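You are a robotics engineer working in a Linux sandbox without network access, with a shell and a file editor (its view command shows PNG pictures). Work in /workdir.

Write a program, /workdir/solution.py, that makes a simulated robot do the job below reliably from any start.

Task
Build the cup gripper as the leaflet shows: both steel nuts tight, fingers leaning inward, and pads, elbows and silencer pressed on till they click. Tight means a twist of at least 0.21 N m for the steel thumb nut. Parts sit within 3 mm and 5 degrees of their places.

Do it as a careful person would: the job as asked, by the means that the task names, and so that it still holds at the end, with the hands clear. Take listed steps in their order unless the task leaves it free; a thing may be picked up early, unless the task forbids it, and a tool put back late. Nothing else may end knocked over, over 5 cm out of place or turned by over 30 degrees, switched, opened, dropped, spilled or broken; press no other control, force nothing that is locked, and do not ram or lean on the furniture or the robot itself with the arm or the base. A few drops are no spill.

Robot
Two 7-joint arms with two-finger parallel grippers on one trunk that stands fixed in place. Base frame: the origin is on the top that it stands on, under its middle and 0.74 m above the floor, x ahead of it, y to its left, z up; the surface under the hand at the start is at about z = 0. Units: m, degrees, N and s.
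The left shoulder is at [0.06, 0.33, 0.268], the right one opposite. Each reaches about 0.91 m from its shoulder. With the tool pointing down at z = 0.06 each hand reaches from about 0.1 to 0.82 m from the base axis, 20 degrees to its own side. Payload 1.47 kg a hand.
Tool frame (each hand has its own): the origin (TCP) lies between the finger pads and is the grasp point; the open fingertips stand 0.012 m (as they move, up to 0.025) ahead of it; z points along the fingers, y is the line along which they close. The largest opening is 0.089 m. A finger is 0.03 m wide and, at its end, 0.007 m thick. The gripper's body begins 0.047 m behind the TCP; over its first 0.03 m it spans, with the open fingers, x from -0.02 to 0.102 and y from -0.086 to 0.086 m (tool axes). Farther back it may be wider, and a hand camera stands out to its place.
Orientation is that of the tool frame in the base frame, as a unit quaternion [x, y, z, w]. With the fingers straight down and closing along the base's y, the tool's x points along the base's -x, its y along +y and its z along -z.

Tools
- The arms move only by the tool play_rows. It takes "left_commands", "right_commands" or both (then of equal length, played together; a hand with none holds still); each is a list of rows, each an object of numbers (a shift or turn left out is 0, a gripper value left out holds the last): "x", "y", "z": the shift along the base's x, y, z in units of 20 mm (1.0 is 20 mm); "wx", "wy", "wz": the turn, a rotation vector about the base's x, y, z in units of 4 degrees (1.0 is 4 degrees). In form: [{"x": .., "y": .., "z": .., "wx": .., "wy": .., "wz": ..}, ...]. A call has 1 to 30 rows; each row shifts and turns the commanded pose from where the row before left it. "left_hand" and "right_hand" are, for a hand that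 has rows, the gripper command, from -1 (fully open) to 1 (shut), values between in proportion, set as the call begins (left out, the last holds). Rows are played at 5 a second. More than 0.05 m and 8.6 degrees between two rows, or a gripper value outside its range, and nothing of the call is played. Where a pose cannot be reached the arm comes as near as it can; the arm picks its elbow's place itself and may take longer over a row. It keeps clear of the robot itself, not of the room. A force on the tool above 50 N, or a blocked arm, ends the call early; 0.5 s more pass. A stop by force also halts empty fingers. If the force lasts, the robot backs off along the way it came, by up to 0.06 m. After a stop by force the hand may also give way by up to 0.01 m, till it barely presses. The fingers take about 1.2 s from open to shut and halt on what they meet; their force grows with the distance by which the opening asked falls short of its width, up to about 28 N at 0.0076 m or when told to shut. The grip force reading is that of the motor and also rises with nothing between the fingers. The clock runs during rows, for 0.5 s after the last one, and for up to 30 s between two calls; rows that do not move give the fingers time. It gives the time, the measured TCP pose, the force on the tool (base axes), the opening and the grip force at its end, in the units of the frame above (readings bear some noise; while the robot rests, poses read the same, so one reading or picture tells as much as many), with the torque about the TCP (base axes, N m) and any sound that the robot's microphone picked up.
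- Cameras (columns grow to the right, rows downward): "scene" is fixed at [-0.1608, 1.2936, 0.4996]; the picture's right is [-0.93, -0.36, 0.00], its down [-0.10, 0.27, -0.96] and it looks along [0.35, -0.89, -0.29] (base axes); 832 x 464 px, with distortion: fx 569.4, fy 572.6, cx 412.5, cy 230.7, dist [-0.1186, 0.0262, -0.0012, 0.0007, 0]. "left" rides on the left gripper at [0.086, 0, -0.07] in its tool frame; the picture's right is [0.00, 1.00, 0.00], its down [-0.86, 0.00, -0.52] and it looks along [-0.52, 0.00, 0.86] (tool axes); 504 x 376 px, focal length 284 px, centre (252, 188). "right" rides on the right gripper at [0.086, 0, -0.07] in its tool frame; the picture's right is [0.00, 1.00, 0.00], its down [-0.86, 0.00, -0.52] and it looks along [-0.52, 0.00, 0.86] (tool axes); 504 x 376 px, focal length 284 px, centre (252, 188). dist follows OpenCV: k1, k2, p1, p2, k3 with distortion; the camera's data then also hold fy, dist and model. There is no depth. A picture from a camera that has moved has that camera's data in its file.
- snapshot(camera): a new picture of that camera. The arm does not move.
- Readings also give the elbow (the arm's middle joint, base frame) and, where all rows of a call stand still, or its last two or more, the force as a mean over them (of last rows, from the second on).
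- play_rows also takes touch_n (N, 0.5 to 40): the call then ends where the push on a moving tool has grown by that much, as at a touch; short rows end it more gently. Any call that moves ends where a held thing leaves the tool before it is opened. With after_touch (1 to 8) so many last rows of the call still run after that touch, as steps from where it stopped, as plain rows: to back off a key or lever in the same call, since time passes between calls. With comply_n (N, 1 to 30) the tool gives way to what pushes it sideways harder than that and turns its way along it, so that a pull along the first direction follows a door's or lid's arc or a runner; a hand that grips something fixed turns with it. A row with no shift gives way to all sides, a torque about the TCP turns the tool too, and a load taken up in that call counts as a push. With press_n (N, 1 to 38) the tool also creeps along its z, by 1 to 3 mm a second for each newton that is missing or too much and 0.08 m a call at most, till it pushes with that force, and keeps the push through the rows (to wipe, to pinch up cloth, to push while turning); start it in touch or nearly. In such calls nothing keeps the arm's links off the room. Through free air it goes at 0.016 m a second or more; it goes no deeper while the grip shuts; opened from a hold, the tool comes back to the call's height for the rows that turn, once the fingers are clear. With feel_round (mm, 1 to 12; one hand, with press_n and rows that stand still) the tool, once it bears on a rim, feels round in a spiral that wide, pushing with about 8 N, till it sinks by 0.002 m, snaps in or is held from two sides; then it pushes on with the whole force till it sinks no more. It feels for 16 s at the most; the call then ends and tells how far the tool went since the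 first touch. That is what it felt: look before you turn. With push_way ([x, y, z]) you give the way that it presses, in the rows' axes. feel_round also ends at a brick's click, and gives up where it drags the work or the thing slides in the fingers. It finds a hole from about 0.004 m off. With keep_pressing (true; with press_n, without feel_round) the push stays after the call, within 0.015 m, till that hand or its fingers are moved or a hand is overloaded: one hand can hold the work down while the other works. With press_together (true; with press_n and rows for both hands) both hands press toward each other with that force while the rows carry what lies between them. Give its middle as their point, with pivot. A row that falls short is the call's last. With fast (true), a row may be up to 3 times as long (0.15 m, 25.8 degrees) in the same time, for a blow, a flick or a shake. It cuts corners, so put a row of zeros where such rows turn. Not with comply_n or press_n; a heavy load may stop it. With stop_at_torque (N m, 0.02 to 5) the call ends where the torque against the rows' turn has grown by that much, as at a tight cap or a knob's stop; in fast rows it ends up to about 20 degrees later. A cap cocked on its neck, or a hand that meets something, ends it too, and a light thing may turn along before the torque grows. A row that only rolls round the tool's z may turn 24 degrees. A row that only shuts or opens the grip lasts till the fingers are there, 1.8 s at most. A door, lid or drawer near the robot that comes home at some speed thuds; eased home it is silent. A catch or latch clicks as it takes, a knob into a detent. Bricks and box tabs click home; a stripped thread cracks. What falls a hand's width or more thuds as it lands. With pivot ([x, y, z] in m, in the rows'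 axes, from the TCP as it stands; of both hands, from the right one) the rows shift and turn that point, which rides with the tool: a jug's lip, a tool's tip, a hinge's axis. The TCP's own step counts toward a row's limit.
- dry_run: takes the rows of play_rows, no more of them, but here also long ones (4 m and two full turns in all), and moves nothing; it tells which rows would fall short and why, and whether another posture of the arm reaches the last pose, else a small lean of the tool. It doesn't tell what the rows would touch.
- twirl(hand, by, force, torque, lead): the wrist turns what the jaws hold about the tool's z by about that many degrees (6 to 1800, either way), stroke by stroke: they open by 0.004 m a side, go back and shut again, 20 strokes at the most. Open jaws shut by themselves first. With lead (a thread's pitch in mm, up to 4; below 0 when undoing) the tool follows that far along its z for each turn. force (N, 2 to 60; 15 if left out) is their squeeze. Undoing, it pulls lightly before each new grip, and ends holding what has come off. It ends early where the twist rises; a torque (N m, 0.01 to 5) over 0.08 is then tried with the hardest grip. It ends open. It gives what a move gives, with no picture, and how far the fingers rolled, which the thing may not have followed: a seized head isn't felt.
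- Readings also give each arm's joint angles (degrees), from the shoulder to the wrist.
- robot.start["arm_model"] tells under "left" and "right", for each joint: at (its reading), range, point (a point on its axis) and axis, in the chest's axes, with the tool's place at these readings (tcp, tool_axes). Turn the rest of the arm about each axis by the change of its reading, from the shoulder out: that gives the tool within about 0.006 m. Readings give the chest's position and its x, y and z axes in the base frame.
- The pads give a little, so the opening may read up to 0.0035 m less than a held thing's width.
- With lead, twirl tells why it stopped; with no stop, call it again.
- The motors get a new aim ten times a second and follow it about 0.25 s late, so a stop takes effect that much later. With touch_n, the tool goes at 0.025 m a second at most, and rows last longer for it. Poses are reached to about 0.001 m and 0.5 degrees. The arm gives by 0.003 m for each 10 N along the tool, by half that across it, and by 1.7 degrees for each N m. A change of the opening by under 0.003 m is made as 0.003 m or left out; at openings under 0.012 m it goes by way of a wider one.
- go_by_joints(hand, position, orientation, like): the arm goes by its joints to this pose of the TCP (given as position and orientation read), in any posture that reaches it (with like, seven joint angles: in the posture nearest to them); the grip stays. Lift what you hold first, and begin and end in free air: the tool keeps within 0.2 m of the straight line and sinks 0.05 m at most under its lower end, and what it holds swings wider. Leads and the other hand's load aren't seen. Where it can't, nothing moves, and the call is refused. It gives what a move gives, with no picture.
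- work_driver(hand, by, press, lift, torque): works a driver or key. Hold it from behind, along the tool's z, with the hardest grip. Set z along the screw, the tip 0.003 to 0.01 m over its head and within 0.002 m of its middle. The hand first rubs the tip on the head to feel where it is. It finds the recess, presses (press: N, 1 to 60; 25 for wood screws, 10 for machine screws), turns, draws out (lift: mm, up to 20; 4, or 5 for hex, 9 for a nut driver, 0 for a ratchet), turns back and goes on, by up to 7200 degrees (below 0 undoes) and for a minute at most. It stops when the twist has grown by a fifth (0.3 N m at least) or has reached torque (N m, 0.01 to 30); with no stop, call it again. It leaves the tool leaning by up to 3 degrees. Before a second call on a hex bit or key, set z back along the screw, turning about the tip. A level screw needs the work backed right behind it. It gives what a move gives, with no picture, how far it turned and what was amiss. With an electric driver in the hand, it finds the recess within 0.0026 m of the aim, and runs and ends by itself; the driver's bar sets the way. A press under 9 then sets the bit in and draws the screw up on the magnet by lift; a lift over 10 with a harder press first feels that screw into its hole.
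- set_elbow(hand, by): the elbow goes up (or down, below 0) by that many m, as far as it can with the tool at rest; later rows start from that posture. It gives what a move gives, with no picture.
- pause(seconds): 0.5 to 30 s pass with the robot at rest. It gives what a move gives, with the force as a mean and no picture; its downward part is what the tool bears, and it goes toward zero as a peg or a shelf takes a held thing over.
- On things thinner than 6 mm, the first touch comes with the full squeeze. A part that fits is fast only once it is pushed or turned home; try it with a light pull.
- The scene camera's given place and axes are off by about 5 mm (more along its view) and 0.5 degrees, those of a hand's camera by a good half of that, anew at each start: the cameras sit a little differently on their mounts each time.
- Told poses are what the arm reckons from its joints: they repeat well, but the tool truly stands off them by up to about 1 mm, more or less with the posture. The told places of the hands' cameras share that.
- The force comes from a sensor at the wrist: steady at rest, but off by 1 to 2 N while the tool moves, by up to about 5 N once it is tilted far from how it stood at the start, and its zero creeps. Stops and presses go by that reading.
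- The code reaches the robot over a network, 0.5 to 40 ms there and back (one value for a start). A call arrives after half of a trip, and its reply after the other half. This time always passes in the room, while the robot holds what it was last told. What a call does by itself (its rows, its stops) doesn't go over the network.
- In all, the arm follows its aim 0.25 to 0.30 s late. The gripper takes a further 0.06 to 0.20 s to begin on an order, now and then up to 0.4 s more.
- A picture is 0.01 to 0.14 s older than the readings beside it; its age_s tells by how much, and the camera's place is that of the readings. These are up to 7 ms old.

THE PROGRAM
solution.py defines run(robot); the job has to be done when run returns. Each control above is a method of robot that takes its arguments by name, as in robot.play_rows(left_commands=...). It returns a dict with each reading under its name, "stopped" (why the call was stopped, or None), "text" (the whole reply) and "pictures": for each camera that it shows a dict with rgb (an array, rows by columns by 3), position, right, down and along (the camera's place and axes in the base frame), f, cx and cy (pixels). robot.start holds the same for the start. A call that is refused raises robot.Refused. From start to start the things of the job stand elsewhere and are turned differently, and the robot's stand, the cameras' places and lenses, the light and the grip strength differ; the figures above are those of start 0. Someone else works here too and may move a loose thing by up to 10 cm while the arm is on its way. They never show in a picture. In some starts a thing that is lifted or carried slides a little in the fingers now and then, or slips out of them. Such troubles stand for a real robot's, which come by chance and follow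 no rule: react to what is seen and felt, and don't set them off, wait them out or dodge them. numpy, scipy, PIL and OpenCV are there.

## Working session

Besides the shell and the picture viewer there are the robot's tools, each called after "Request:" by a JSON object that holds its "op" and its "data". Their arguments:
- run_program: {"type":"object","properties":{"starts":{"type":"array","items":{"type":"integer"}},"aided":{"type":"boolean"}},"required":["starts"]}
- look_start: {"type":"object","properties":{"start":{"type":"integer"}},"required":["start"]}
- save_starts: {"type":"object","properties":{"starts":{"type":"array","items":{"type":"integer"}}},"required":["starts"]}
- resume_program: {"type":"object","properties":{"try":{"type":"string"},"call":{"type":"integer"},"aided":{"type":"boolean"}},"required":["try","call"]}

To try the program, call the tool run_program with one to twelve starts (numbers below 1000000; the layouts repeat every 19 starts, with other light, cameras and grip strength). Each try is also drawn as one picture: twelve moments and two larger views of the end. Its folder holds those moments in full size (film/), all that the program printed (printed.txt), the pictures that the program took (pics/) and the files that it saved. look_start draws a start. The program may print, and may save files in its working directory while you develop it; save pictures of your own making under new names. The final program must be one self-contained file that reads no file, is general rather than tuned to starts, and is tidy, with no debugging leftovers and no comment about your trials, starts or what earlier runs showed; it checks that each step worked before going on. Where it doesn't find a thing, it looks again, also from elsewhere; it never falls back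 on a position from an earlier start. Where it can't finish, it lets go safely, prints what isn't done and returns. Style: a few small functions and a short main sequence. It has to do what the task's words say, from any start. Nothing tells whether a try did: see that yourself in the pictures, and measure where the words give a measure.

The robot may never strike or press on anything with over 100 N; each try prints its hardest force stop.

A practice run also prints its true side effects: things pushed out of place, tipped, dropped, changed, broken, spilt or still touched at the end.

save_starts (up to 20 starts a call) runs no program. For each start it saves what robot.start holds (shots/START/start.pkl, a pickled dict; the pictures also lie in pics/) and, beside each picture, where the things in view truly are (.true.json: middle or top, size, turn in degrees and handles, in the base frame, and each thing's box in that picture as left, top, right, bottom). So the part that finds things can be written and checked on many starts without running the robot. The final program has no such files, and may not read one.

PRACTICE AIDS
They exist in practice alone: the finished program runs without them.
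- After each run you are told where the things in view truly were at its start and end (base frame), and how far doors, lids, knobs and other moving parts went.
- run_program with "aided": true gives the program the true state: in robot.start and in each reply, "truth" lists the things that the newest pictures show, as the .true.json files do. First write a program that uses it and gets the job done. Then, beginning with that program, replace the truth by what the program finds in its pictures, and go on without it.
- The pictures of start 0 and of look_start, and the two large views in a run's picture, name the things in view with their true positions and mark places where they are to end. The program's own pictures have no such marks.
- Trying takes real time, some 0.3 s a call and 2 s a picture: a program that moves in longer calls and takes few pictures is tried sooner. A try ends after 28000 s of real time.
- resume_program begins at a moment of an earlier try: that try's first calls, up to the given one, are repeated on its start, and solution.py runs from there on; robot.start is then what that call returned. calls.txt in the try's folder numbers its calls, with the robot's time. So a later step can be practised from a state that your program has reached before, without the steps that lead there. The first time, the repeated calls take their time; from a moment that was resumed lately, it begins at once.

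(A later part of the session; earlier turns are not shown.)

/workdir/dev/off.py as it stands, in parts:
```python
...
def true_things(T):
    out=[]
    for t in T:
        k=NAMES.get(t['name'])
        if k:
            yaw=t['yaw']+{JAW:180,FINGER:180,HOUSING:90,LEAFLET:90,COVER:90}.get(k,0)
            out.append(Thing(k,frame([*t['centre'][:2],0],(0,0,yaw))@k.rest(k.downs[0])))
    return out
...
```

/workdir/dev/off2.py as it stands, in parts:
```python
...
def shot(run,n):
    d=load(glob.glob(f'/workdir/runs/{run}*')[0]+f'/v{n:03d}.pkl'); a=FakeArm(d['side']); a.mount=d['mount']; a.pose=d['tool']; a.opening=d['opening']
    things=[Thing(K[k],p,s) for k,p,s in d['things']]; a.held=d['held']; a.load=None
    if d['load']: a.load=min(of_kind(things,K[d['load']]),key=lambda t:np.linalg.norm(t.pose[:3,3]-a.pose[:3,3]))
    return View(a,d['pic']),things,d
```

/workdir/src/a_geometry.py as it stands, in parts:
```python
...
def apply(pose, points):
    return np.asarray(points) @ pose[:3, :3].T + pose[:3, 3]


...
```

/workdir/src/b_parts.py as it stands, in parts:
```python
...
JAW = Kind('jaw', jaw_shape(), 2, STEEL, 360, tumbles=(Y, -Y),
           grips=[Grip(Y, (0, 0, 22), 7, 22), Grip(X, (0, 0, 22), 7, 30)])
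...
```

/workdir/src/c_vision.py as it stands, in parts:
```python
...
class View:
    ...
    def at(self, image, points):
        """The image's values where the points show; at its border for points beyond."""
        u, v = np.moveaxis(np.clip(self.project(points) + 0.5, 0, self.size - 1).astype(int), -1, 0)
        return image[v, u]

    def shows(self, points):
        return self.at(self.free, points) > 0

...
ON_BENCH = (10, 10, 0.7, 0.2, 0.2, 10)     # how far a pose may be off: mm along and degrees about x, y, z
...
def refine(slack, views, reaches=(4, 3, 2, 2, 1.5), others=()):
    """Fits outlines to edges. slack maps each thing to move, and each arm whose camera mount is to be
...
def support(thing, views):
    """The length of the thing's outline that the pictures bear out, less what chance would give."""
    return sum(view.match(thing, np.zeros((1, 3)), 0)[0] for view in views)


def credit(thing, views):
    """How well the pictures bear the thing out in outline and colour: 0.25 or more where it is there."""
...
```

```bash
cd /workdir && cat src/d_motion.py src/e_bench.py
```

```text
# ---------------------------------------------------------------- moving

ROW_KEYS = ('x', 'y', 'z', 'wx', 'wy', 'wz')
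FULL_GAP = 89
COLUMNS = np.array([(0.06, 0.33), (0.06, -0.33), (0, 0)])              # the arms' bases and the mast
HAND_MARKS = np.array([(0, 0, -0.06), (0.05, 0, -0.08), (0, 0, -0.2)])


def rows_along(poses, step, turn):
    """Rows of at most step m and turn degrees that lead through the poses."""
    rows = []
    for a, b in itertools.pairwise(poses):
        shift, rotation = b[:3, 3] - a[:3, 3], turn_between(a, b)
        count = int(max(np.linalg.norm(shift) / step, np.linalg.norm(rotation) / turn)) + 1
        rows += [dict(zip(ROW_KEYS, (np.r_[shift / 0.02, rotation / 4] / count).tolist()))] * count
    return rows


class Arm:
    """One arm. Its ways are laid out in polar coordinates round its base: radius, azimuth, height,
    the wrist's twist (0 with the camera toward the base) and the tool's lean about x and y."""

    def __init__(self, robot, side):
        self.robot, self.side, self.reply = robot, side, robot.start
        self.inward = -1 if side == 'left' else 1
        self.base = np.array([0.06, -0.33 * self.inward, 0])
        self.home = self.unpolar((0.36, -50 * self.inward, 0.34, 0, 0, 0))
        picture = robot.start['pictures'][side]
        axes = Rotation.from_matrix(np.c_[picture['right'], picture['down'], picture['along']])
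        self.mount = inv(self.pose) @ frame(picture['position'], axes.as_rotvec(degrees=True))
        self.load = self.held = None     # the thing in the fingers, and its pose in the tool frame

    @property
    def pose(self):
        turn = Rotation.from_quat(self.reply[self.side + '_orientation'])
        return frame(self.reply[self.side + '_position'], turn.as_rotvec(degrees=True))

    @property
    def opening(self):
        return self.reply[self.side + '_opening']

    def polar(self, pose):
        offset, pointing = pose[:3, 3] - self.base, pose[:3, 2]
        lean = unit(np.cross(-Z, pointing)) * np.degrees(np.arccos(np.clip(-pointing[2], -1, 1)))
        twist = wrap(heading(-(frame(turn=-lean) @ pose)[:3, 0]) - heading(offset) + 180)
        return np.array([np.hypot(*offset[:2]), heading(offset), offset[2], twist, *lean[:2]])

    def unpolar(self, polar):
        radius, azimuth, z, twist, *lean = polar
        return frame(self.base + apply(spin(azimuth), (radius, 0, z)), (*lean, 0)) @ spin(twist + azimuth - 180) @ DOWN

    def sweep(self, stations):
        """Poses some 2 cm apart along a way through the stations."""
        poses = stations[:1]
        for a, b in itertools.pairwise(map(self.polar, stations)):
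            count = int(abs((b - a) / (0.02, 3, 0.04, 8, 8, 8)).max()) + 1
            poses += [self.unpolar(a + (b - a) * k / count) for k in range(1, count + 1)]
        return poses

    def strain(self, pose):
        """How near the pose is to the ends of the arm's range, or to the robot itself; infinite beyond them."""
        wrist = apply(pose, -0.28 * Z)
        shares = np.array([(self.polar(shifted(pose, wrist - pose[:3, 3]))[0] - 0.44) / 0.262, self.polar(pose)[3] / 172])
        nearest = np.linalg.norm(apply(pose, HAND_MARKS)[:, None, :2] - COLUMNS, axis=2).min()
        return 2 * (shares ** 6).sum() + max(0, 0.17 - nearest) * 30 if abs(shares).max() < 1 else np.inf

    def reaches(self, poses):
        """Whether the arm can follow the poses."""
        marks = [poses[round(i)] for i in np.linspace(0, len(poses) - 1, min(len(poses), 30))]
        try:
            reply = self.robot.dry_run(**{self.side + '_commands': rows_along([self.pose, *marks], 1, 180)})
        except self.robot.Refused:
            return False
        return 'fall short' not in reply['text']

    def play(self, poses, step=0.04, still=1, **options):
        """Moves through the poses; returns why it stopped early, or None."""
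        rows = rows_along([self.pose, *poses], step, 8) + [{}] * still
        for first in range(0, len(rows), 30):
            self.reply = self.robot.play_rows(**{self.side + '_commands': rows[first:first + 30]}, **options)
            if self.reply['stopped']:
                return self.reply['stopped']

    def go(self, *poses, within=0.002):
        """Moves through the poses in free air, and corrects the last one till it is met."""
        for _ in range(5):
            if stopped := self.play(poses):
                raise Trouble(stopped)
            poses, miss = poses[-1:], np.linalg.norm(self.pose[:3, 3] - poses[-1][:3, 3])
            if miss < within:
                return
            if miss > 0.02:
                break
        if miss > 0.003:
            raise Trouble(f'the {self.side} arm fell short of its aim')

    def set_gap(self, gap):
        """Brings the fingers gap mm apart; 0 grips."""
        self.play([], still=1 if gap == 0 else 2, **{self.side + '_hand': float(np.clip(1 - 2 * gap / 88.8, -1, 1))})
        for _ in range(4):
            before = self.opening
            self.play([])
            if abs(self.opening - before) < 0.4 * MM:
                break

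    def look(self):
        return View(self, self.robot.snapshot(camera=self.side)['pictures'][self.side])


class Ground:
    """The heights that a hand has to stay above, widened by three margins."""

    def __init__(self, things, clutter):
        self.tops = np.maximum(heights(things), clutter)
        self.layers = [cv2.dilate(self.tops, disc(cells)) for cells in (7, 4, 2)]

    def dip(self, tool, cloud, layer=0):
        """How deep points of the tool frame lie in the ground; those far from the fingertips count lower."""
        points = apply(tool, cloud)
        return (self.layers[layer][cell_of(points)] - points[:, 2] + 0.05 * np.maximum(-cloud[:, 2], 0)).max()

    def crowding(self, tool, gap):
        """0 where the hand has ample room, more where it has little, infinite where it would touch."""
        cloud = hand_shape(gap).cloud
        return next((cost for layer, cost in enumerate((0, 1, 3)) if self.dip(tool, cloud, layer) < -0.3 * MM), np.inf)

    def route(self, arm, start, goal, cloud):
        """Poses from start to goal that pass in front of the robot and 2.5 cm over all that is on the way."""
        porches = [shifted(pose, max(0, 0.26 - pose[0, 3]) * X) for pose in (start, goal)]
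        near = np.linalg.norm(start[:3, 3] - goal[:3, 3]) < 0.06 and np.linalg.norm(turn_between(start, goal)) < 30
        poses = arm.sweep([start, goal] if near else [start, *porches, goal])
        levels = maximum_filter1d([pose[2, 3] + self.dip(pose, cloud) + 0.025 for pose in poses], 5)
        levels = np.maximum(levels, [pose[2, 3] for pose in poses])
        levels = np.minimum(np.maximum.accumulate(levels), np.maximum.accumulate(levels[::-1])[::-1])
        return [shifted(pose, (level - pose[2, 3]) * Z) for pose, level in zip(poses, levels)] + [goal]


# ---------------------------------------------------------------- keeping track of the bench

LOOKOUTS = [(0.40, -50, 0), (0.40, -18, 0), (0.40, 14, 0), (0.42, 44, 0), (0.42, 72, 0),
            (0.36, 70, 140), (0.34, 38, 140), (0.34, 5, 140), (0.34, -30, 140)]     # radius, azimuth, twist
LOOKALIKES = [PISTON], [PAD], [ELBOW], [JAW, NUT, SILENCER, FINGER]
MOUNT_PLAY = (0.3, 0.3, 0.3, 0.4, 0.4, 0.4)
IN_SEAT = (1, 1, 0.7, 0.2, 0.2, 1)


def levelled(pose, z=0.0):
    return frame((*pose[:2, 3], z), heading(pose[:3, 0]) * Z)


def cloud_of(gap, part=None, held=None):
    """Points on the hand and on what it holds, in the tool frame."""
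    hand = hand_shape(gap).cloud
    return hand if part is None else np.r_[hand, apply(held, part.kind.shape.cloud)]


class Bench:
    """The two arms, and what is known of the things before them."""

    def __init__(self, robot):
        self.arms = [Arm(robot, 'left'), Arm(robot, 'right')]
        self.stand, self.things = Thing(STAND, np.eye(4)), []
        self.built = []        # the housing and the parts that sit on it, in order
        self.clutter = np.zeros(CELLS.shape[:2], 'float32')
        self.surveys, self.stale = 0, True

    def loose(self, kind):
        return [part for part in of_kind(self.things, kind) if part not in self.built]

    def ground(self, without=None, stand=False):
        return Ground([thing for thing in self.things + [self.stand] * stand if thing is not without], self.clutter)

    def travel(self, arm, goal, within=0.002):
        cloud = cloud_of(round(arm.opening / MM), arm.load, arm.held)
        arm.go(*self.ground(arm.load).route(arm, arm.pose, goal, cloud), within=within)

    def park(self, arm):
        if np.linalg.norm(arm.pose - arm.home) > 0.05:
            self.travel(arm, arm.home)

    def look_round(self, arm):
        """Pictures from above all round the arm; each survey takes them from other places."""
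        offset, views = (0, -14, -7)[self.surveys % 3], []
        arm.set_gap(FULL_GAP)
        for radius, azimuth, twist in LOOKOUTS:
            lookout = arm.unpolar((radius + offset / 400, (azimuth + offset) * arm.inward, 0.31, twist * arm.inward, 0, 0))
            arm.go(*arm.sweep([arm.pose, lookout @ spin(15, Y)]))
            views.append(arm.look())
        arm.go(*arm.sweep([arm.pose, arm.home]))
        return views

    def survey(self):
        """Looks over the whole bench, and finds the things that are not where they were known."""
        for arm in self.arms:
            self.park(arm)
        rounds = [self.look_round(arm) for arm in self.arms]
        if not self.surveys:
            for views in rounds:
                aim_at_fingers(views)
        plan, known = Plan(rounds[0] + rounds[1]), [self.stand]
        for thing in self.things:
            views = plan.views if thing.kind is LEAFLET else best_views(plan.views, thing.middle)
            if thing in self.built or thing.kind is LEAFLET or self.confirm(thing, views):
                known.append(thing)
        for kinds in [HOUSING], [COVER]:
            discover(kinds, plan, known, False)
        if not self.surveys:
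            refine({**dict.fromkeys(known[1:], ON_BENCH), **dict.fromkeys(self.arms, MOUNT_PLAY)}, plan.views)
            known += discover_leaflets(plan.views)
        for kinds in LOOKALIKES:
            discover(kinds, plan, known, self.surveys > 0)
        self.things, self.built = known[1:], self.built or of_kind(known, HOUSING)
        self.clutter = plan.clutter(known)
        self.surveys, self.stale = self.surveys + 1, False

    def confirm(self, part, views):
        """Corrects a loose part's pose by the views; False if they do not show it there."""
        if not views:
            return False
        refine({part: ON_BENCH}, views, others=self.things)
        downs = [part.pose[2, :3] * -1]
        rival = search(part.kind, downs, part.middle, 0.01, views)
        if support(rival, views) > 1.15 * support(part, views):
            part.pose, part.score = rival.pose, rival.score
        return credit(part, views) > 0.28

    def track_housing(self, view):
        """Corrects the housing's pose by the view; what sits on it goes along."""
        housing = self.built[0]
        seats = [inv(housing.pose) @ part.pose for part in self.built]

        def carry():
            for part, seat in zip(self.built[1:], seats[1:]):
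                part.pose = housing.pose @ seat

        housing.pose = levelled(housing.pose)
        carry()
        refine({housing: ON_BENCH}, [view], (6, 4, 3, 2, 2, 1.5), self.things)
        carry()
        if housing.score < 0.25:
            raise Trouble('the housing is not where it was')

    def track_load(self, arm, view):
        """Corrects the pose of the part in the fingers, which may have slid down."""
        part, slides = arm.load, np.outer(np.arange(-12, 4, 0.5) * MM, Z)
        part.pose = arm.pose @ arm.held
        part.pose = shifted(part.pose, slides[view.match(part, slides, MM, self.things).argmax()])
        refine({part: (0.1, 0.1, 1, 0.1, 0.1, 0.1)}, [view], (3, 2, 1.5), self.things)
        arm.held = inv(arm.pose) @ part.pose
```

```bash
cd /workdir && cat src/f_plan.py src/g_job.py dev/debug.py
```

```text
# ---------------------------------------------------------------- choosing how to carry a part

@dataclass(eq=False)
class Hold:
    """A way to take a part."""
    tool: np.ndarray       # the tool's pose in the part's frame as the fingers shut
    held: np.ndarray       # the part's pose in the tool frame once they have
    width: float
    pitch: float           # the tool's lean about the line of closing; above 0 the camera is raised
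    skew: float            # how far the fingers stand askew to the part
    cost: float

    @property
    def gap(self):
        return round(self.width + 14 + abs(self.skew) / 2)


@dataclass(eq=False)
class Move:
    arm: Arm
    hold: Hold
    target: np.ndarray     # where the part is to go
    cost: float


def upright(pose):
    return pose[2, 2] > 0.95


def tool_at(point, across, pitch, grip):
    """The tool's pose with a point between its pads, as deep as the bench and the part allow."""
    sin, cos = np.sin(np.radians(pitch)), np.cos(np.radians(pitch))
    share = min(grip.depth, point[2] / MM - 1.5) / (15 * abs(sin) + grip.depth * cos)
    on_pad = (np.sign(-pitch) * 15 * (1 - share) * MM, 0, fingertip(grip.width * MM) - grip.depth * share * MM)
    return frame(point, (across - 90) * Z) @ DOWN @ spin(pitch, Y) @ frame(-np.array(on_pad))


def holds(kind, pose, pitches, skews=(0,)):
    """The ways to take a part with fingers that close along a level line."""
    for twin, (rank, grip) in itertools.product(kind.alike(pose), enumerate(kind.grips)):
        across = twin[:3, :3] @ grip.across
        if abs(across[2]) < 0.22:
            roll = np.degrees(np.cross(across, unit(across * (1, 1, 0))))
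            twin = frame(twin[:3, 3], roll) @ shifted(twin, -twin[:3, 3])
            point = apply(twin, np.array(grip.point) * MM)
            flips = (0, 180) if kind.sweep == 360 else (0,)
            for flip, pitch, skew in itertools.product(flips, pitches, skews if kind.sweep or not upright(pose) else (0,)):
                square, tool = (tool_at(point, heading(across) + flip + turn, pitch, grip) for turn in (0, skew))
                cost = rank + abs(pitch) / 40 + abs(skew) / 6
                yield Hold(inv(pose) @ tool, inv(square) @ twin, grip.width, pitch, skew, cost)


class Planner:
    """Finds the next move that brings a part to its slot, if need be by way of a free spot on the bench."""

    def __init__(self, bench, part, slot):
        self.bench, self.part, self.slot = bench, part, slot
        self.ground, self.efforts, self.takeable = bench.ground(part, stand=True), {}, {}

    def effort(self, arm, tool, gap):
        key = arm, (tool.round(3) + 0.0).tobytes(), gap
        if key not in self.efforts:
            strain = arm.strain(tool)
            self.efforts[key] = strain + self.ground.crowding(tool, gap) if strain < np.inf else strain
        return self.efforts[key]

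    def picks(self, pose, pitches, skews=(0,)):
        for hold, arm in itertools.product(holds(self.part.kind, pose, pitches, skews), self.bench.arms):
            cost = hold.cost + self.effort(arm, pose @ hold.tool, hold.gap)
            if cost < np.inf:
                yield Move(arm, hold, pose, cost)

    def moves(self, picks, targets):
        """The ways to go on from the picks to the targets, which come with their costs; the best first."""
        found = []
        for pick, (target, cost) in itertools.product(picks, targets):
            tool = target @ inv(pick.hold.held)
            cost += pick.cost + self.effort(pick.arm, tool, round(pick.hold.width + 12))
            if cost < np.inf:
                found.append(Move(pick.arm, pick.hold, target, cost))
        return sorted(found, key=lambda move: move.cost)

    def direct(self, pose):
        targets = [(twin, 0) for twin in self.part.kind.alike(self.slot)]
        return self.moves(self.picks(pose, (0,)), targets) if upright(pose) else []

    def free_spots(self):
        """Some places near the part that have room all round."""
        room = cv2.distanceTransform((self.ground.tops == 0).astype('uint8'), cv2.DIST_L2, 5) * CELL
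        worth = np.minimum(room, 0.1) - 0.08 * np.linalg.norm(CELLS - self.part.middle, axis=2)
        reach = np.min([np.linalg.norm(CELLS - arm.base, axis=2) for arm in self.bench.arms], axis=0)
        worth[(room < self.part.kind.shape.radius + 0.015) | (abs(reach - 0.38) > 0.14) | (CELLS[..., 0] < 0.14)] = -1
        for _ in range(5):
            best = np.unravel_index(worth.argmax(), worth.shape)
            if worth[best] > -1:
                yield CELLS[best], -20 * worth[best]
            worth[np.linalg.norm(CELLS - CELLS[best], axis=2) < 0.11] = -1

    def outlook(self, pose):
        """What it would cost to go on from this pose."""
        if upright(pose):
            return min((move.cost for move in self.direct(pose)), default=np.inf)
        return 8 + min((pick.cost for pick in self.picks(pose, (55, -35)) if abs(pick.hold.held[1, 2]) < 0.5), default=np.inf)

    def staged(self):
        kind, pose, targets = self.part.kind, self.part.pose, []
        downs = [-Z] if upright(pose) else [-Z, -pose[2, :3]]
        for (spot, cost), down in itertools.product(self.free_spots(), downs):
            poses = [frame(spot, yaw * Z) @ kind.rest(down) for yaw in range(0, 360, 30)]
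            targets += [(target, cost + self.outlook(target)) for target in poses]
        return self.moves(self.picks(pose, (0, 20, -20, 35, -35, 55), (0, 12, -12, 24, -24, 36, -36)), targets)

    def works(self, move):
        """Whether the robot itself finds the move within reach."""
        arm, hold = move.arm, move.hold
        if self.takeable.get((arm, hold), 3) == 0:
            return False
        self.bench.park(next(other for other in self.bench.arms if other is not arm))
        ground, pick, place = self.bench.ground(self.part), self.part.pose @ hold.tool, move.target @ inv(hold.held)
        there = ground.route(arm, arm.pose, above(pick), cloud_of(hold.gap)) + [pick] * 3
        if (arm, hold) not in self.takeable and not arm.reaches(there):
            self.takeable[arm, hold] = 0
            return False
        self.takeable[arm, hold] = self.takeable.get((arm, hold), 3) - 1
        onward = ground.route(arm, above(pick), above(place), cloud_of(hold.gap, self.part, hold.held))
        return arm.reaches(there + onward + [place] * 3)


def above(pose, height=0.045):
    return shifted(pose, height * Z)


def choose_move(bench, parts, slot):
    """The part to take next, the move, and whether it ends in the slot."""
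    planners = [Planner(bench, part, slot) for part in parts]
    for final in True, False:
        options = [(planner, move) for planner in planners
                   for move in (planner.direct(planner.part.pose) if final else planner.staged())]
        for planner, move in sorted(options, key=lambda option: option[1].cost):
            if planner.works(move):
                return planner.part, move, final
    raise Trouble(f'no arm can carry the {parts[0].kind.name}')


# ---------------------------------------------------------------- handling

def pick_up(bench, part, move):
    """Takes the part after a close look; False if it does not lie as the move was planned for."""
    arm, hold, planned = move.arm, move.hold, part.pose
    arm.set_gap(hold.gap)
    bench.travel(arm, above(part.pose @ hold.tool))
    if not bench.confirm(part, [arm.look()]):
        bench.things.remove(part)
        raise Trouble(f'the {part.kind.name} is not where it was')
    part.pose = min(part.kind.alike(part.pose), key=lambda twin: np.linalg.norm(turn_between(planned, twin)))
    if np.linalg.norm(part.pose[:3, 3] - planned[:3, 3]) > 0.005 or np.linalg.norm(turn_between(planned, part.pose)) > 9:
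        return False
    tool = part.pose @ hold.tool
    if arm.play([above(tool, 0.004)], step=0.005, touch_n=5):
        raise Trouble(f'the fingers met something on the way down to the {part.kind.name}')
    arm.go(tool, within=0.0005)
    arm.set_gap(0)
    if not -5 < arm.opening / MM - hold.width < 3 + abs(hold.skew) / 2:
        raise Trouble(f'the fingers missed the {part.kind.name}')
    arm.load, arm.held = part, hold.held
    if not hold.skew:
        arm.held = shifted(hold.held, (inv(arm.pose) @ tool)[:3, 3] * (1, 0, 1))
    arm.go(above(arm.pose))
    return True


def let_go(arm):
    if arm.load:
        arm.load.pose = arm.pose @ arm.held
    arm.set_gap(min(arm.opening / MM + 12, FULL_GAP))
    arm.load = None
    arm.go(above(arm.pose))


def set_down(bench, arm, target):
    part, tool = arm.load, target @ inv(arm.held)
    bench.travel(arm, above(tool))
    arm.play([above(tool, 0.008)], step=0.005, still=0, touch_n=4) or arm.play([above(tool, -0.004)], step=0.001, touch_n=2)
    let_go(arm)
    part.pose = target


# ---------------------------------------------------------------- the job

@dataclass
class Step:
    name: str
    kind: Kind
    parent: int            # what it sits on: 0 is the housing, 1 the part of the first step, and so on
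    place: tuple           # in mm, in the parent's frame
    yaw: float = 0
    loose: float = 0.004   # how far above its seat it may rest once it is on
    push: float = 0        # the force that makes it click home, in N

    def slot(self, bench):
        return bench.built[self.parent].pose @ frame(np.array(self.place) * MM, self.yaw * Z)


STEPS = [
    Step('piston', PISTON, 0, (0, 0, 6)),
    Step('right jaw', JAW, 0, (0, -44, 24), 90),
    Step('left jaw', JAW, 0, (0, 44, 24), -90),
    Step('cover', COVER, 0, (0, 0, 36)),
    Step('right nut', NUT, 0, (0, -100, 48), loose=0.012),
    Step('left nut', NUT, 0, (0, 100, 48), loose=0.012),
    Step('silencer', SILENCER, 0, (-50.3, 0, 16), loose=0.007, push=32),
    Step('right elbow', ELBOW, 0, (-50.3, -48.2, 16), 180, loose=0.007, push=32),
    Step('left elbow', ELBOW, 0, (-50.3, 48.2, 16), 180, loose=0.007, push=32),
    Step('right finger', FINGER, 2, (0, 0, 30)),
    Step('left finger', FINGER, 3, (0, 0, 30)),
    Step('right pad', PAD, 10, (10.2, 0, 58), loose=0.007, push=32),
    Step('left pad', PAD, 11, (10.2, 0, 58), loose=0.007, push=32),
]


def aim(bench, arm, step, turn):
    """The tool's pose with its load in the slot, from a look at both."""
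    view = arm.look()
    bench.track_load(arm, view)
    bench.track_housing(view)
    if step.parent:
        refine({bench.built[step.parent]: IN_SEAT}, [view], others=bench.things)
    return step.slot(bench) @ turn @ inv(arm.held)


def standoff(bench, arm, step):
    """How far the part in the fingers is above its seat."""
    bench.track_load(arm, arm.look())
    return arm.load.pose[2, 3] - step.slot(bench)[2, 3]


def insert(bench, arm, step, target):
    part, turn = arm.load, inv(step.slot(bench)) @ target
    seat = target @ inv(arm.held)
    rim = bench.ground(part).dip(seat, apply(arm.held, part.kind.shape.cloud), 2)
    for _ in range(3):
        bench.travel(arm, above(seat, rim + 0.02))
        seat = aim(bench, arm, step, turn)
        arm.go(above(seat, rim + 0.005), within=0.00025)
        arm.play([above(seat, -0.003)], step=0.002, touch_n=4)
        if standoff(bench, arm, step) > step.loose:
            arm.play([], still=3, press_n=10, feel_round=3)
        if standoff(bench, arm, step) < step.loose:
            break
        arm.go(above(arm.pose, rim + 0.02))
    else:
        raise Trouble(f'the {step.name} does not go on')
    if step.kind is NUT:
        for _ in range(5):
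            arm.reply = arm.robot.twirl(hand=arm.side, by=900, force=15, torque=0.27, lead=1.25)
            if arm.reply['stopped']:
                break
    elif step.push:
        arm.play([], still=10, press_n=step.push)
        standoff(bench, arm, step)
    let_go(arm)
    part.pose = step.slot(bench) @ turn
    bench.built.append(part)
    view = arm.look()
    bench.track_housing(view)
    refine({part: IN_SEAT}, [view], others=bench.things)


def recover(bench, origin):
    """Empties the hands after a trouble: a part still held goes back to where it was taken from."""
    for arm in bench.arms:
        if arm.load and arm.opening < 0.005:
            bench.things.remove(arm.load)
            arm.load = None
        elif arm.load:
            set_down(bench, arm, origin)
        else:
            let_go(arm)
    bench.stale = True


def install(bench, step):
    origin = None
    for _ in range(8):
        try:
            if bench.stale or not bench.built or not bench.loose(step.kind):
                bench.survey()
                continue
            part, move, final = choose_move(bench, bench.loose(step.kind), step.slot(bench))
            if not pick_up(bench, part, move):
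                continue
            origin = part.pose
            if final:
                return insert(bench, move.arm, step, move.target)
            set_down(bench, move.arm, move.target)
        except Trouble as trouble:
            print(f'{step.name}: {trouble}')
            recover(bench, origin)
    raise Trouble(f'the {step.name} is not in place')


def run(robot):
    bench = Bench(robot)
    for step in STEPS:
        install(bench, step)
    for arm in bench.arms:
        bench.park(arm)


# ---- development instrumentation (never part of the final program)
import pickle as _pk, time as _time, traceback as _tb
_LOG = open('log.txt', 'w', buffering=1); _ST = dict(n=0, robot=None, bench=None, pending=None, t=0, dry=0, truth=None)
np.set_printoptions(precision=1, suppress=True, linewidth=200)
def _log(*a): print(f"[{_ST['t']:6.1f} c{_ST.get('calls',0)}]", *a, file=_LOG)
def _draw(v, things):
    k = 2; a = cv2.resize(v.rgb[:, :, ::-1], None, fx=k, fy=k, interpolation=cv2.INTER_CUBIC); a = (255 * a.clip(0, 1) ** 0.7).astype('uint8')
    for t in things:
        if t.kind in (LEAFLET, STAND): continue
        for p in v.outline(t, things)[1]:
            if abs(p).max() < 2000: cv2.circle(a, tuple(int(q) for q in ((p + 0.5) * k - 0.5) * 16), 10, (0, 0, 255), -1, cv2.LINE_AA, 4)
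    return a
def _flush():
    if _ST['pending']:
        n, v, raw = _ST['pending']; _ST['pending'] = None; b = _ST['bench']
        if v.tool[2, 3] < 0.29: cv2.imwrite(f'v{n:03d}.jpg', _draw(v, b.things), [1, 88])
        raw.update(things=[(t.kind.name, t.pose, t.score) for t in b.things], built=[b.things.index(t) for t in b.built if t in b.things], mount=v.arm.mount, held_after=v.arm.held)
        _pk.dump(raw, open(f'v{n:03d}.pkl', 'wb'))
class _Spy:
    def __init__(s, r): s._r = r; s.start = r.start; s.Refused = r.Refused
    def __getattr__(s, name):
        def call(**kw):
            if name != 'dry_run': _flush()
            else: _ST['dry'] += 1
            rep = getattr(s._r, name)(**kw); _ST['t'] = rep.get('time_s', _ST['t']); _ST['calls'] = _ST.get('calls', 0) + 1
            if name == 'snapshot': _ST['pic'] = rep['pictures'][kw['camera']]; _ST['truth'] = rep.get('truth')
            opts = {k: v for k, v in kw.items() if not k.endswith(('commands', '_hand'))}
            extra = [l for l in rep['text'].split('\n') if not l.startswith(('time_s', 'left_', 'right_', 'chest', 'head pan', 'left joints', 'right joints', 'truth'))]
            if name not in ('dry_run', 'snapshot') and (opts or rep['stopped'] or extra):
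                side = kw.get('hand') or ('left' if 'left_commands' in kw else 'right')
                _log('   ', name, opts, 'pos', np.array(rep[side + '_position']) * 1000, 'F', rep[side + '_wrist_force'], 'open', rep[side + '_opening'], '|', ' / '.join(extra)[:420])
            return rep
        return call
_look = Arm.look
def _look2(arm):
    v = _look(arm); _ST['n'] += 1
    _ST['pending'] = (_ST['n'], v, dict(side=arm.side, pic=_ST['pic'], tool=v.tool, opening=arm.opening, truth=_ST['truth'], held=arm.held if arm.load else None, load=arm.load and arm.load.kind.name))
    return v
Arm.look = _look2
def _wrap(owner, name, before=None, after=None):
    get, put = (owner.get, owner.__setitem__) if isinstance(owner, dict) else (lambda n: getattr(owner, n), lambda n, f: setattr(owner, n, f))
    f = get(name)
    if f is None: return
    def g(*a, **k):
        memo = before(*a, **k) if before else None
        try: out = f(*a, **k)
        except Trouble as e: _log('TROUBLE in', name, e); raise
        after and after(memo, out, *a, **k); return out
    put(name, g)
def _d(a, b): return f'{(b[:3,3]-a[:3,3])*1000} {turn_between(a,b)}'
G = globals()
_wrap(Bench, '__init__', after=lambda m, o, b, r: _ST.update(bench=b))
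_wrap(Bench, 'survey', after=lambda m, o, b: _log('survey', ' '.join(f'{t.kind.name[:4]}({t.middle[0]*1000:.0f},{t.middle[1]*1000:.0f} {t.score:.2f})' for t in b.things if t not in b.built[1:])))
_wrap(Bench, 'confirm', lambda b, p, v: p.pose, lambda m, o, b, p, v: len(v) == 1 and _log(f"  v{_ST['n']} confirm", p.kind.name, o, f'{p.score:.2f}', _d(m, p.pose)))
_wrap(Bench, 'track_housing', lambda b, *a: b.built[0].pose, lambda m, o, b, *a: _log(f"  v{_ST['n']} housing {b.built[0].score:.2f}", _d(m, b.built[0].pose), f'z {b.built[0].pose[2,3]*1000:.1f}'))
_wrap(G, 'standoff', after=lambda m, o, *a: _log(f'  standoff {o*1000:.1f}'))
_wrap(Bench, 'track_load', lambda b, a, v: a.held, lambda m, o, b, a, v: _log(f"  v{_ST['n']} load {a.load.score:.2f}", _d(m, a.held)))
_wrap(G, 'choose_move', lambda *a: (_time.process_time(), _ST['dry']), lambda m, o, *a: _log('move', o[0].kind.name, o[0].middle * 1000, o[1].arm.side, 'FINAL' if o[2] else f'stage {o[1].target[:3,3]*1000} up={upright(o[1].target)}', f'w{o[1].hold.width} pitch {o[1].hold.pitch} skew {o[1].hold.skew} cost {o[1].cost:.1f}', 'pick', o[1].arm.polar(o[0].pose @ o[1].hold.tool) * [1000, 1, 1000, 1, 1, 1], 'place', o[1].arm.polar(o[1].target @ inv(o[1].hold.held)) * [1000, 1, 1000, 1, 1, 1], f"{_time.process_time()-m[0]:.0f}s {_ST['dry']-m[1]} dry"))
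_wrap(G, 'pick_up', after=lambda m, o, b, p, mv: _log('  picked', o, f'opening {mv.arm.opening*1000:.1f}'))
_wrap(G, 'aim', after=lambda m, o, b, a, s, t: _log('  seat', o[:3, 3] * 1000, f'parent {b.built[s.parent].score:.2f}'))
_wrap(G, 'install', lambda b, s: _log('=====', s.name), lambda m, o, b, s: _log('  done', s.name, f'{b.built[-1].score:.2f}', (inv(s.slot(b)) @ b.built[-1].pose)[:3, 3] * 1000))
for _n in ('insert', 'set_down', 'let_go', 'recover'): _wrap(G, _n)
_run = run
def run(robot):
    try: _run(_Spy(robot))
    except Exception: _log(_tb.format_exc()); print(_tb.format_exc()[-150:])
    _flush()
```

```bash
cd /workdir && ls runs | tail -8; cat dev/lg.sh dev/mont.py dev/off2.py dev/off.py dev/t16.py; cat build.sh; dev/lg.sh 014 22 200 | head -120
```

```text
010_start35
010_start36
010_start37
011_start3
012_start3
013_start22
014_start22
014_start34
#!/bin/sh
# compact log
sed -e 's/; the commanded pose[^|]*$//' -e 's/stopped in row [0-9]* ([a-z]* hand): //' -e 's/the force on the tool changed by as much as was asked/TOUCH/' -e 's/play_rows //' -e 's/the [a-z]* tool went since the first touch:/went/' -e 's/  */ /g' /workdir/runs/$1*start$2/log.txt | grep -v "touch_n': 5}.*| $" | cut -c1-${3:-330}
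import sys,cv2,numpy as np,glob
sys.path.insert(0,'/workdir/dev'); from vis import grid
d=glob.glob(f'/workdir/runs/{sys.argv[1]}*')[0]; ims=[]
crop=len(sys.argv)>2 and sys.argv[2]=='c'
for n in sys.argv[2+crop:]:
    a=cv2.imread(f'{d}/v{int(n):03d}.jpg')
    a=a[150:650,254:754].copy() if crop else cv2.resize(a,(756,564),interpolation=cv2.INTER_AREA)
    cv2.putText(a,n,(5,20),0,0.7,(255,0,0),2); ims.append(a)
cv2.imwrite('/workdir/m1.png',grid(ims,3 if crop else 2))
import sys,glob,pickle,time; sys.path.insert(0,'/workdir/dev')
exec(open('/workdir/dev/off.py').read().replace('[a-c]_','[a-z]_'))
K={k.name:k for k in NAMES.values()}
def shot(run,n):
    d=load(glob.glob(f'/workdir/runs/{run}*')[0]+f'/v{n:03d}.pkl'); a=FakeArm(d['side']); a.mount=d['mount']; a.pose=d['tool']; a.opening=d['opening']
    things=[Thing(K[k],p,s) for k,p,s in d['things']]; a.held=d['held']; a.load=None
    if d['load']: a.load=min(of_kind(things,K[d['load']]),key=lambda t:np.linalg.norm(t.pose[:3,3]-a.pose[:3,3]))
    return View(a,d['pic']),things,d
import sys,glob,pickle,time; sys.path.insert(0,'/workdir/dev')
exec(''.join(open(f).read() for f in sorted(glob.glob('/workdir/src/[a-c]_*.py'))))
from data import surveys,truth
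from vis import grid,load
NOM=np.eye(4); NOM[:3,:3]=Rotation.from_matrix(np.c_[[0,1,0],[-0.8551,0,-0.5184],[-0.5184,0,0.8551]]).as_matrix(); NOM[:3,3]=[0.086,0,-0.07]
class FakeArm:
    def __init__(s,side): s.side=side; s.mount=NOM.copy()
NAMES={'wedge piston':PISTON,'sliding jaw':JAW,'cup finger':FINGER,'guide cover':COVER,'finger pad':PAD,'steel thumb nut':NUT,'air elbow':ELBOW,'air silencer':SILENCER,'gripper housing':HOUSING,'gripper leaflet':LEAFLET}
def true_things(T):
    out=[]
    for t in T:
        k=NAMES.get(t['name'])
        if k:
            yaw=t['yaw']+{JAW:180,FINGER:180,HOUSING:90,LEAFLET:90,COVER:90}.get(k,0)
            out.append(Thing(k,frame([*t['centre'][:2],0],(0,0,yaw))@k.rest(k.downs[0])))
    return out
def get(s):
    V=load(surveys()[s]); arms={k:FakeArm(k) for k in ('left','right')}; views=[]
    for v in V:
        a=arms[v['side']]; a.pose=v['tool']; a.opening=v['opening']; views.append(View(a,v['pic']))
    aim_at_fingers(views[:9]); aim_at_fingers(views[9:])
    return views,true_things(truth(V))
def draw(v,things,k=2,box=None):
    a=cv2.resize(v.rgb[:,:,::-1],None,fx=k,fy=k,interpolation=cv2.INTER_CUBIC); a=(255*a.clip(0,1)**0.7).astype('uint8')
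    for t in things:
        for p in v.outline(t)[1]:
            if abs(p).max()<2000: cv2.circle(a,tuple(int(q) for q in ((p+0.5)*k-0.5)*16),12,(0,0,255),-1,cv2.LINE_AA,4)
    return a
np.set_printoptions(precision=2,suppress=True,linewidth=200)
import sys,glob,pickle,time; sys.path.insert(0,'/workdir/dev')
src=open('/workdir/dev/off.py').read().replace('[a-c]_','[a-z]_'); exec(src)
class Fake:
    class Refused(Exception): pass
    def __init__(s): s.start=load('/workdir/shots/0/start.pkl')
    def dry_run(s,**k): return {'text':'ok'}
def put(arm,pose):
    arm.reply=dict(arm.reply); arm.reply[arm.side+'_position']=pose[:3,3]; arm.reply[arm.side+'_orientation']=Rotation.from_matrix(pose[:3,:3]).as_quat()
Arm.go=lambda arm,*p,**k: put(arm,p[-1])
for s in map(int,sys.argv[1:]):
    b=Bench(Fake()); b.things=true_things(truth(load(surveys()[s]))); b.built=of_kind(b.things,HOUSING); print('start',s)
    for a in b.arms: put(a,a.home)
    for step in STEPS:
        for k in range(4):
            t=time.time()
            try: part,mv,final=choose_move(b,b.loose(step.kind),step.slot(b))
            except Trouble as e: print('  !!',e); break
            f=lambda p:(mv.arm.polar(p)*[1000,1,1000,1,1,1])[:4].round().astype(int)
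            print(f'  {step.name:13s}',mv.arm.side[0],'FINAL' if final else f'stage {(mv.target[:2,3]*1000).round()} {upright(mv.target)}',f'w{mv.hold.width} p{mv.hold.pitch} s{mv.hold.skew} c{mv.cost:.1f}',f(part.pose@mv.hold.tool),f(mv.target@inv(mv.hold.held)),f'{time.time()-t:.0f}s')
            part.pose=mv.target
            if final: b.built.append(part); break
#!/bin/sh
# ./build.sh dev -> with instrumentation
cd /workdir; cat src/*.py > solution.py; [ "$1" = dev ] && cat dev/debug.py >> solution.py; python -m py_compile solution.py; wc -l solution.py
[ 0.0 c0] ===== piston
[ 98.6 c48] survey hous(238,35 0.59) cove(384,21 0.69) leaf(564,-130 0.79) pist(274,234 0.35) pad(157,-40 0.40) pad(164,-117 0.39) elbo(162,226 0.40) elbo(155,112 0.47) jaw(262,-278 0.50) nut(398,-173
[ 98.6 c50] move piston [273.7 234.2 23.5] right FINAL w12 pitch 0 skew 0 cost 0.1 pick [603.3 69.3 58. 5.2 -0. 0. ] place [415. 61.7 63.2 -1.6 -0.1 -0.2] 0s 2 dry
[ 137.6 c55] v19 confirm piston True 0.36 [ 0.4 -0.8 -0. ] [-0. 0. 0.]
[ 148.6 c64] picked True opening 12.0
[ 152.2 c66] v20 load 0.23 [ 0. -0. -0.1] [ 0. 0. -0.]
[ 152.2 c66] v20 housing 0.60 [-0. 0.4 0.9] [0. 0.1 0.1] z 0.2
[ 152.2 c66] seat [256.8 35.4 64.7] parent 0.60
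[ 161.9 c72] {'touch_n': 4} pos [256.8 35.3 64.6] F [-0.9, -1.0, 1.3] open 0.012 | TOUCH
[ 161.9 c73] v21 load 0.14 [-0. 0. -1.4] [ 0. 0. -0.]
[ 161.9 c73] standoff 1.3
[ 161.9 c74] v22 load 0.09 [-0. 0. 0.2] [ 0. 0. -0.]
[ 161.9 c74] standoff 1.2
[ 165.5 c78] v23 housing 0.58 [-0.3 -0. 0.1] [-0. 0. -0.1] z 0.2
[ 165.5 c78] done piston 0.37 [-0.1 0.2 -0. ]
[ 165.5 c78] ===== right jaw
[ 175.6 c82] move jaw [ 262.4 -277.9 20.2] left FINAL w22 pitch 0 skew 0 cost 0.8 pick [637.9 -71.3 39.9 133.5 -0. 0. ] place [391.4 -59.8 64.3 -30.1 -0.1 -0.1] 0s 2 dry
[ 189.0 c87] v24 confirm jaw True 0.53 [-0.3 0.1 -0.4] [ 0. 0. -0.1]
[ 197.2 c93] picked True opening 22.1
[ 203.0 c95] v25 load 0.33 [ 0. 0. -0.5] [ 0. 0. -0.]
[ 203.0 c95] v25 housing 0.55 [ 0. -0.4 -0.5] [ 0. 0.1 -0.1] z -0.2
[ 203.0 c95] seat [256.8 -8. 63.2] parent 0.55
[ 210.7 c101] {'touch_n': 4} pos [256.7 -7.9 63.8] F [0.4, 0.3, -2.7] open 0.0221 | TOUCH
[ 210.7 c102] v26 load 0.38 [0. 0. 0.1] [-0. 0. 0.]
[ 210.7 c102] standoff 0.4
[ 210.7 c103] v27 load 0.38 [ 0. 0. -0.2] [0. 0. 0.]
[ 210.7 c103] standoff 0.6
[ 214.4 c107] v28 housing 0.56 [ 0.1 0.1 -0.1] [ 0.1 -0. -0. ] z -0.3
[ 214.4 c107] done right jaw 0.39 [-0.7 0.1 0.3]
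[ 214.4 c107] ===== left jaw
[ 225.5 c114] move jaw [ 152.4 -221.2 20.2] right stage [ 387.5 -388. 0. ] up=True w30 pitch -35 skew 0 cost 0.4 pick [148.5 51.3 43.8 1. -27.7 21.4] place [336.4 -10.8 43.8 -49.2 30.3 17.5] 1s 5 dry
[ 236.7 c119] v29 confirm jaw False 0.36 [0.3 0.5 0.3] [0. 0. 0.2]
[ 236.7 c119] TROUBLE in pick_up the jaw is not where it was
[ 333.2 c171] survey hous(238,35 0.56) cove(384,21 0.68) leaf(564,-130 0.79) pad(157,-40 0.36) pad(164,-116 0.41) elbo(163,226 0.45) elbo(155,112 0.49) nut(398,-174 0.36) sile(389,258 0.46) fing(272,-
[ 333.2 c177] move jaw [ 152.4 -221. 20.2] left stage [ 298. -282.5 0. ] up=True w22 pitch 35 skew 0 cost 0.3 pick [551.4 -81.2 44. 43.5 -21.4 -27.7] place [653.4 -68.4 44. -51.6 -30.3 17.5] 1s 6 dry
[ 357.5 c182] v48 confirm jaw False 0.40 [0.3 0.2 0.1] [-0. -0. -0.9]
[ 357.5 c182] TROUBLE in pick_up the jaw is not where it was
[ 361.0 c185] {} pos [ 144.3 -214.1 110.1] F [-0.2, -0.3, -0.1] open 0.0483 | left hand out of reach, approached as far as the arm can: row 2 (row 2: the arm would meet the other arm; short by 0.023 m
[ 361.0 c185] TROUBLE in let_go the left arm fell short of its aim
[ 361.0 c185] TROUBLE in recover the left arm fell short of its aim
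[ 361.0 c185] TROUBLE in install the left arm fell short of its aim
[ 361.0 c185] Traceback (most recent call last):
 File "solution.py", line 1259, in install
 if not pick_up(bench, part, move):
 ~~~~~~~^^^^^^^^^^^^^^^^^^^
 File "solution.py", line 1324, in g
 try: out = f(*a, **k)
 ~^^^^^^^^^
 File "solution.py", line 1123, in pick_up
 raise Trouble(f'the {part.kind.name} is not where it was')
<run_path>.Trouble: the jaw is not where it was

During handling of the above exception, another exception occurred:

Traceback (most recent call last):
 File "solution.py", line 1343, in run
 try: _run(_Spy(robot))
 ~~~~^^^^^^^^^^^^^
 File "solution.py", line 1274, in run
 install(bench, step)
 ~~~~~~~^^^^^^^^^^^^^
 File "solution.py", line 1324, in g
 try: out = f(*a, **k)
 ~^^^^^^^^^
 File "solution.py", line 1267, in install
 recover(bench, origin)
 ~~~~~~~^^^^^^^^^^^^^^^
 File "solution.py", line 1324, in g
 try: out = f(*a, **k)
 ~^^^^^^^^^
 File "solution.py", line 1247, in recover
 let_go(arm)
 ~~~~~~^^^^^
 File "solution.py", line 1324, in g
 try: out = f(*a, **k)
 ~^^^^^^^^^
 File "solution.py", line 1146, in let_go
 arm.go(above(arm.pose))
 ~~~~~~^^^^^^^^^^^^^^^^^
 File "solution.py", line 813, in go
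 raise Trouble(f'the {self.side} arm fell short of its aim')
<run_path>.Trouble: the left arm fell short of its aim
```

View /workdir/start0/pics/000_scene.png

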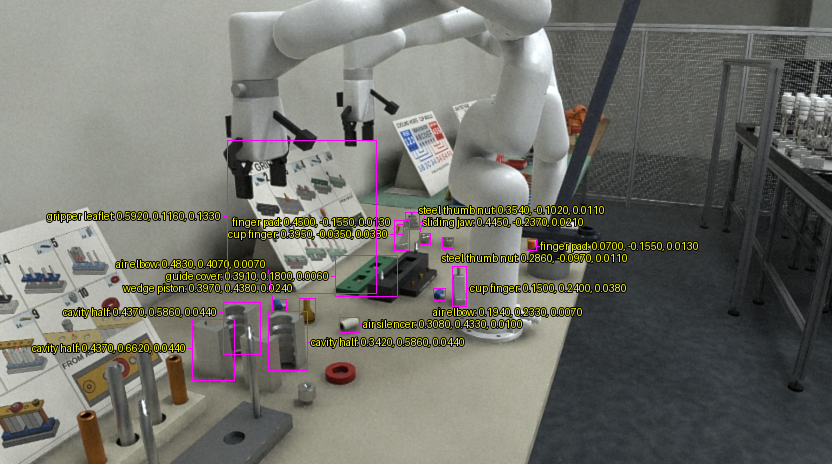

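```bash
cd /workdir && export OMP_NUM_THREADS=1 OPENBLAS_NUM_THREADS=1 && python dev/mont.py 014_start22 29 48 24 19 && cat > dev/t18.py <<'E'
exec(open('/workdir/dev/off2.py').read())
for n in (29,48,24):
    v,things,d=shot('014_start22',n)
    tr=[t for t in true_things(d['truth']) if t.kind is JAW]
    t=min(tr,key=lambda t:np.linalg.norm(t.middle-v.tool[:3,3]))
    refine({t:ON_BENCH},[v])
    pts=apply(t.pose,(t.kind.shape.cloud+t.kind.shape.middle)/2)
    c=np.median(v.at(v.colour,pts)[v.shows(pts)],0)
    print(n,t.score,c,v.shows(pts).mean(),credit(t,[v]),support(t,[v]))
E
python dev/t18.py; dev/lg.sh 014 34 250 | head -70
```

```text
29 0.35603768288375404 [-0.63  0.01 -0.  ] 1.0 0.2408323623682746 0.10375478784801076
48 0.39270416688113663 [-0.9  -0.13 -0.02] 1.0 0.1243659175406483 0.1562507505968155
24 0.5240660893479689 [ 0.69 -0.18 -0.05] 1.0 0.5240660893479689 0.20133381737681624
[ 0.0 c0] ===== piston
[ 101.9 c48] survey hous(288,35 0.70) cove(441,10 0.86) leaf(608,66 0.92) pist(373,300 0.56) pad(413,-186 0.55) pad(359,-302 0.57) elbo(371,18 0.56) elbo(280,225 0.62) jaw(170,-161 0.55) nut(193,-250 0.52) jaw(348,-365 0.53) sile(362,197 0.54) nut(26
[ 101.9 c50] move piston [373.4 300.2 24. ] left FINAL w12 pitch 0 skew 0 cost 0.0 pick [314.8 -5.4 58.4 -10.1 0. 0. ] place [384.4 -50. 64.6 5.1 0. -0.2] 0s 2 dry
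[ 137.1 c54] v19 confirm piston True 0.38 [ 0.3 -0.2 0.2] [-0. -0. -0.]
[ 145.1 c60] picked True opening 11.9
[ 149.8 c62] v20 load 0.29 [ 0. 0. -0.3] [0. 0. 0.]
[ 149.8 c62] v20 housing 0.61 [-0.1 -0.7 0.1] [ 0.1 0.1 -0.1] z 0.8
[ 149.8 c62] seat [307.4 34.1 64.5] parent 0.61
[ 157.6 c68] {'touch_n': 4} pos [307.2 33.4 82. ] F [-0.2, 1.0, 0.2] open 0.0119 | TOUCH
[ 157.6 c69] v21 load 0.57 [ 0. -0. -0.3] [0. 0. 0.]
[ 157.6 c69] standoff 17.8
[ 161.2 c70] {'press_n': 10, 'feel_round': 3} pos [307.1 34.4 64.5] F [-0.2, 0.6, 0.5] open 0.0119 | went [-0.0004, 0.0009, -0.0171] / it sank and bears again, or is held from two sides
[ 161.2 c71] v22 load 0.69 [ 0. -0. -0.3] [-0. -0. 0.]
[ 161.2 c71] standoff 0.5
[ 164.5 c75] v23 housing 0.60 [0.3 0.3 0. ] [ 0. -0.1 0. ] z 0.8
[ 164.5 c75] done piston 0.43 [-0.1 0.3 0.1]
[ 164.5 c75] ===== right jaw
[ 164.5 c77] move jaw [ 170.2 -161.2 20.2] left FINAL w22 pitch 0 skew 0 cost 0.0 pick [507.1 -77.2 39.9 20.6 0. 0. ] place [419.7 -53.9 64.6 -36.1 0.2 -0.2] 0s 2 dry
[ 170.8 c81] v24 confirm jaw True 0.53 [0.1 0.1 0.1] [ 0. -0. 0.3]
[ 178.9 c87] picked True opening 22.0
[ 182.3 c89] v25 load 0.50 [ 0. 0. -0.9] [ 0. 0. -0.]
[ 182.3 c89] v25 housing 0.66 [-0.1 -0.1 -0. ] [-0.1 0.1 0. ] z 0.8
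[ 182.3 c89] seat [307.2 -9.2 63.7] parent 0.66
[ 188.9 c95] {'touch_n': 4} pos [307.4 -9.8 75. ] F [-0.2, 0.3, -2.3] open 0.022 | TOUCH
[ 188.9 c96] v26 load 0.55 [0. 0. 0.] [ 0. 0. -0.]
[ 188.9 c96] standoff 11.3
[ 205.9 c97] {'press_n': 10, 'feel_round': 3} pos [301.5 -4.5 63.6] F [-0.6, 0.4, -1.0] open 0.022 | went [-0.0058, 0.0052, 0.0] / it sank and bears again, or is held from two sides
[ 205.9 c98] v27 load 0.51 [ 0. 0. -0.2] [ 0. -0. -0.]
[ 205.9 c98] standoff 0.1
[ 209.4 c102] TROUBLE in track_housing the housing is not where it was
[ 209.4 c102] TROUBLE in insert the housing is not where it was
[ 305.1 c154] survey hous(289,35 0.13) cove(440,10 0.90) leaf(608,66 0.92) pad(413,-187 0.55) pad(359,-303 0.58) elbo(371,17 0.52) elbo(280,225 0.54) nut(193,-251 0.50) jaw(348,-366 0.59) sile(362,197 0.50) nut(26,-132 0.52) fing(488,-228 0.52) fing(
[ 305.1 c156] move jaw [ 348.4 -365.7 20.6] right FINAL w22 pitch 0 skew 0 cost 3.3 pick [ 292.5 -6.4 40.3 -118.4 0. -0. ] place [405.3 52.3 65.3 38. 0.2 -0. ] 0s 2 dry
[ 318.6 c160] v47 confirm jaw True 0.50 [ 0.1 -0.1 0.2] [ 0. -0. 0.1]
[ 325.7 c165] picked True opening 22.0
[ 335.9 c168] v48 load 0.46 [ 0. -0. -0.1] [ 0. -0. -0.]
[ 335.9 c168] TROUBLE in track_housing the housing is not where it was
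[ 335.9 c168] TROUBLE in aim the housing is not where it was
[ 335.9 c168] TROUBLE in insert the housing is not where it was
[ 351.4 c174] {'touch_n': 4} pos [ 350.1 -362.8 48.9] F [-0.1, -0.2, -2.7] open 0.022 | 
[ 354.2 c175] {'touch_n': 2} pos [ 350.3 -362.3 41. ] F [-0.1, -0.1, -2.8] open 0.022 | TOUCH
[ 441.4 c223] survey hous(289,37 0.09) cove(441,10 0.90) leaf(608,66 0.92) pad(413,-187 0.56) pad(359,-303 0.61) elbo(371,17 0.49) elbo(280,225 0.53) nut(193,-251 0.52) jaw(348,-366 0.58) sile(362,197 0.47) nut(26,-132 0.58) fing(487,-228 0.52) fing(
[ 441.4 c225] move jaw [ 348.1 -365.7 21. ] right FINAL w22 pitch 0 skew 0 cost 3.3 pick [ 292.2 -6.4 40.7 -118.4 0. -0. ] place [407.4 52.5 63.9 37.5 0.1 -0. ] 0s 2 dry
[ 454.9 c229] v67 confirm jaw True 0.52 [ 0.2 -0.3 -0.1] [-0. 0. 0.2]
[ 462.1 c234] picked True opening 22.0
[ 472.2 c237] v68 load 0.48 [-0. -0. -0.1] [-0. 0. 0.]
[ 472.2 c237] TROUBLE in track_housing the housing is not where it was
[ 472.2 c237] TROUBLE in aim the housing is not where it was
[ 472.2 c237] TROUBLE in insert the housing is not where it was
[ 487.7 c243] {'touch_n': 4} pos [ 350.2 -362.5 48.6] F [-0.1, 0.0, -2.6] open 0.022 | 
[ 490.3 c244] {'touch_n': 2} pos [ 350.5 -362.5 40.7] F [-0.2, -0.6, -3.0] open 0.022 | TOUCH
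[ 577.1 c292] survey hous(289,39 0.14) cove(441,10 0.88) leaf(608,66 0.92) pad(413,-187 0.55) pad(359,-303 0.59) elbo(371,18 0.52) elbo(280,225 0.60) nut(193,-251 0.47) jaw(348,-365 0.55) sile(362,197 0.51) nut(27,-132 0.55) fing(488,-229 0.52) fing(
[ 577.1 c294] move jaw [ 348.1 -365.4 20.7] right FINAL w22 pitch 0 skew 0 cost 3.3 pick [ 292.2 -6.3 40.4 -118.3 0. -0. ] place [409.3 52.5 64.2 38.2 0. -0. ] 0s 2 dry
[ 590.3 c298] v87 confirm jaw True 0.48 [ 0.1 -0.3 0.2] [-0. -0. 0.3]
[ 601.4 c307] picked True opening 22.0
[ 611.5 c310] v88 load 0.46 [-0. -0. -0.9] [-0. 0. 0.]
[ 611.5 c310] TROUBLE in track_housing the housing is not where it was
[ 611.5 c310] TROUBLE in aim the housing is not where it was
[ 611.5 c310] TROUBLE in insert the housing is not where it was
[ 627.0 c316] {'touch_n': 4} pos [ 351.6 -362.5 48.4] F [-0.2, -0.8, -2.8] open 0.022 | 
[ 629.5 c317] {'touch_n': 2} pos [ 350.3 -362.5 41.2] F [-0.1, -1.1, -3.0] open 0.022 | TOUCH
[ 717.4 c365] survey hous(290,38 0.12) cove(441,10 0.91) leaf(608,66 0.92) pad(413,-187 0.55) pad(359,-303 0.58) elbo(371,17 0.52) elbo(279,225 0.52) nut(193,-251 0.51) jaw(348,-365 0.59) sile(362,197 0.48) nut(27,-132 0.54) fing(488,-228 0.51) fing(
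[ 717.4 c365] TROUBLE in install the right jaw is not in place
[ 717.4 c365] Traceback (most recent call last):
 File "solution.py", line 1343, in run
 try: _run(_Spy(robot))
 ~~~~^^^^^^^^^^^^^
 File "solution.py", line 1274, in run
 install(bench, step)
 ~~~~~~~^^^^^^^^^^^^^
```

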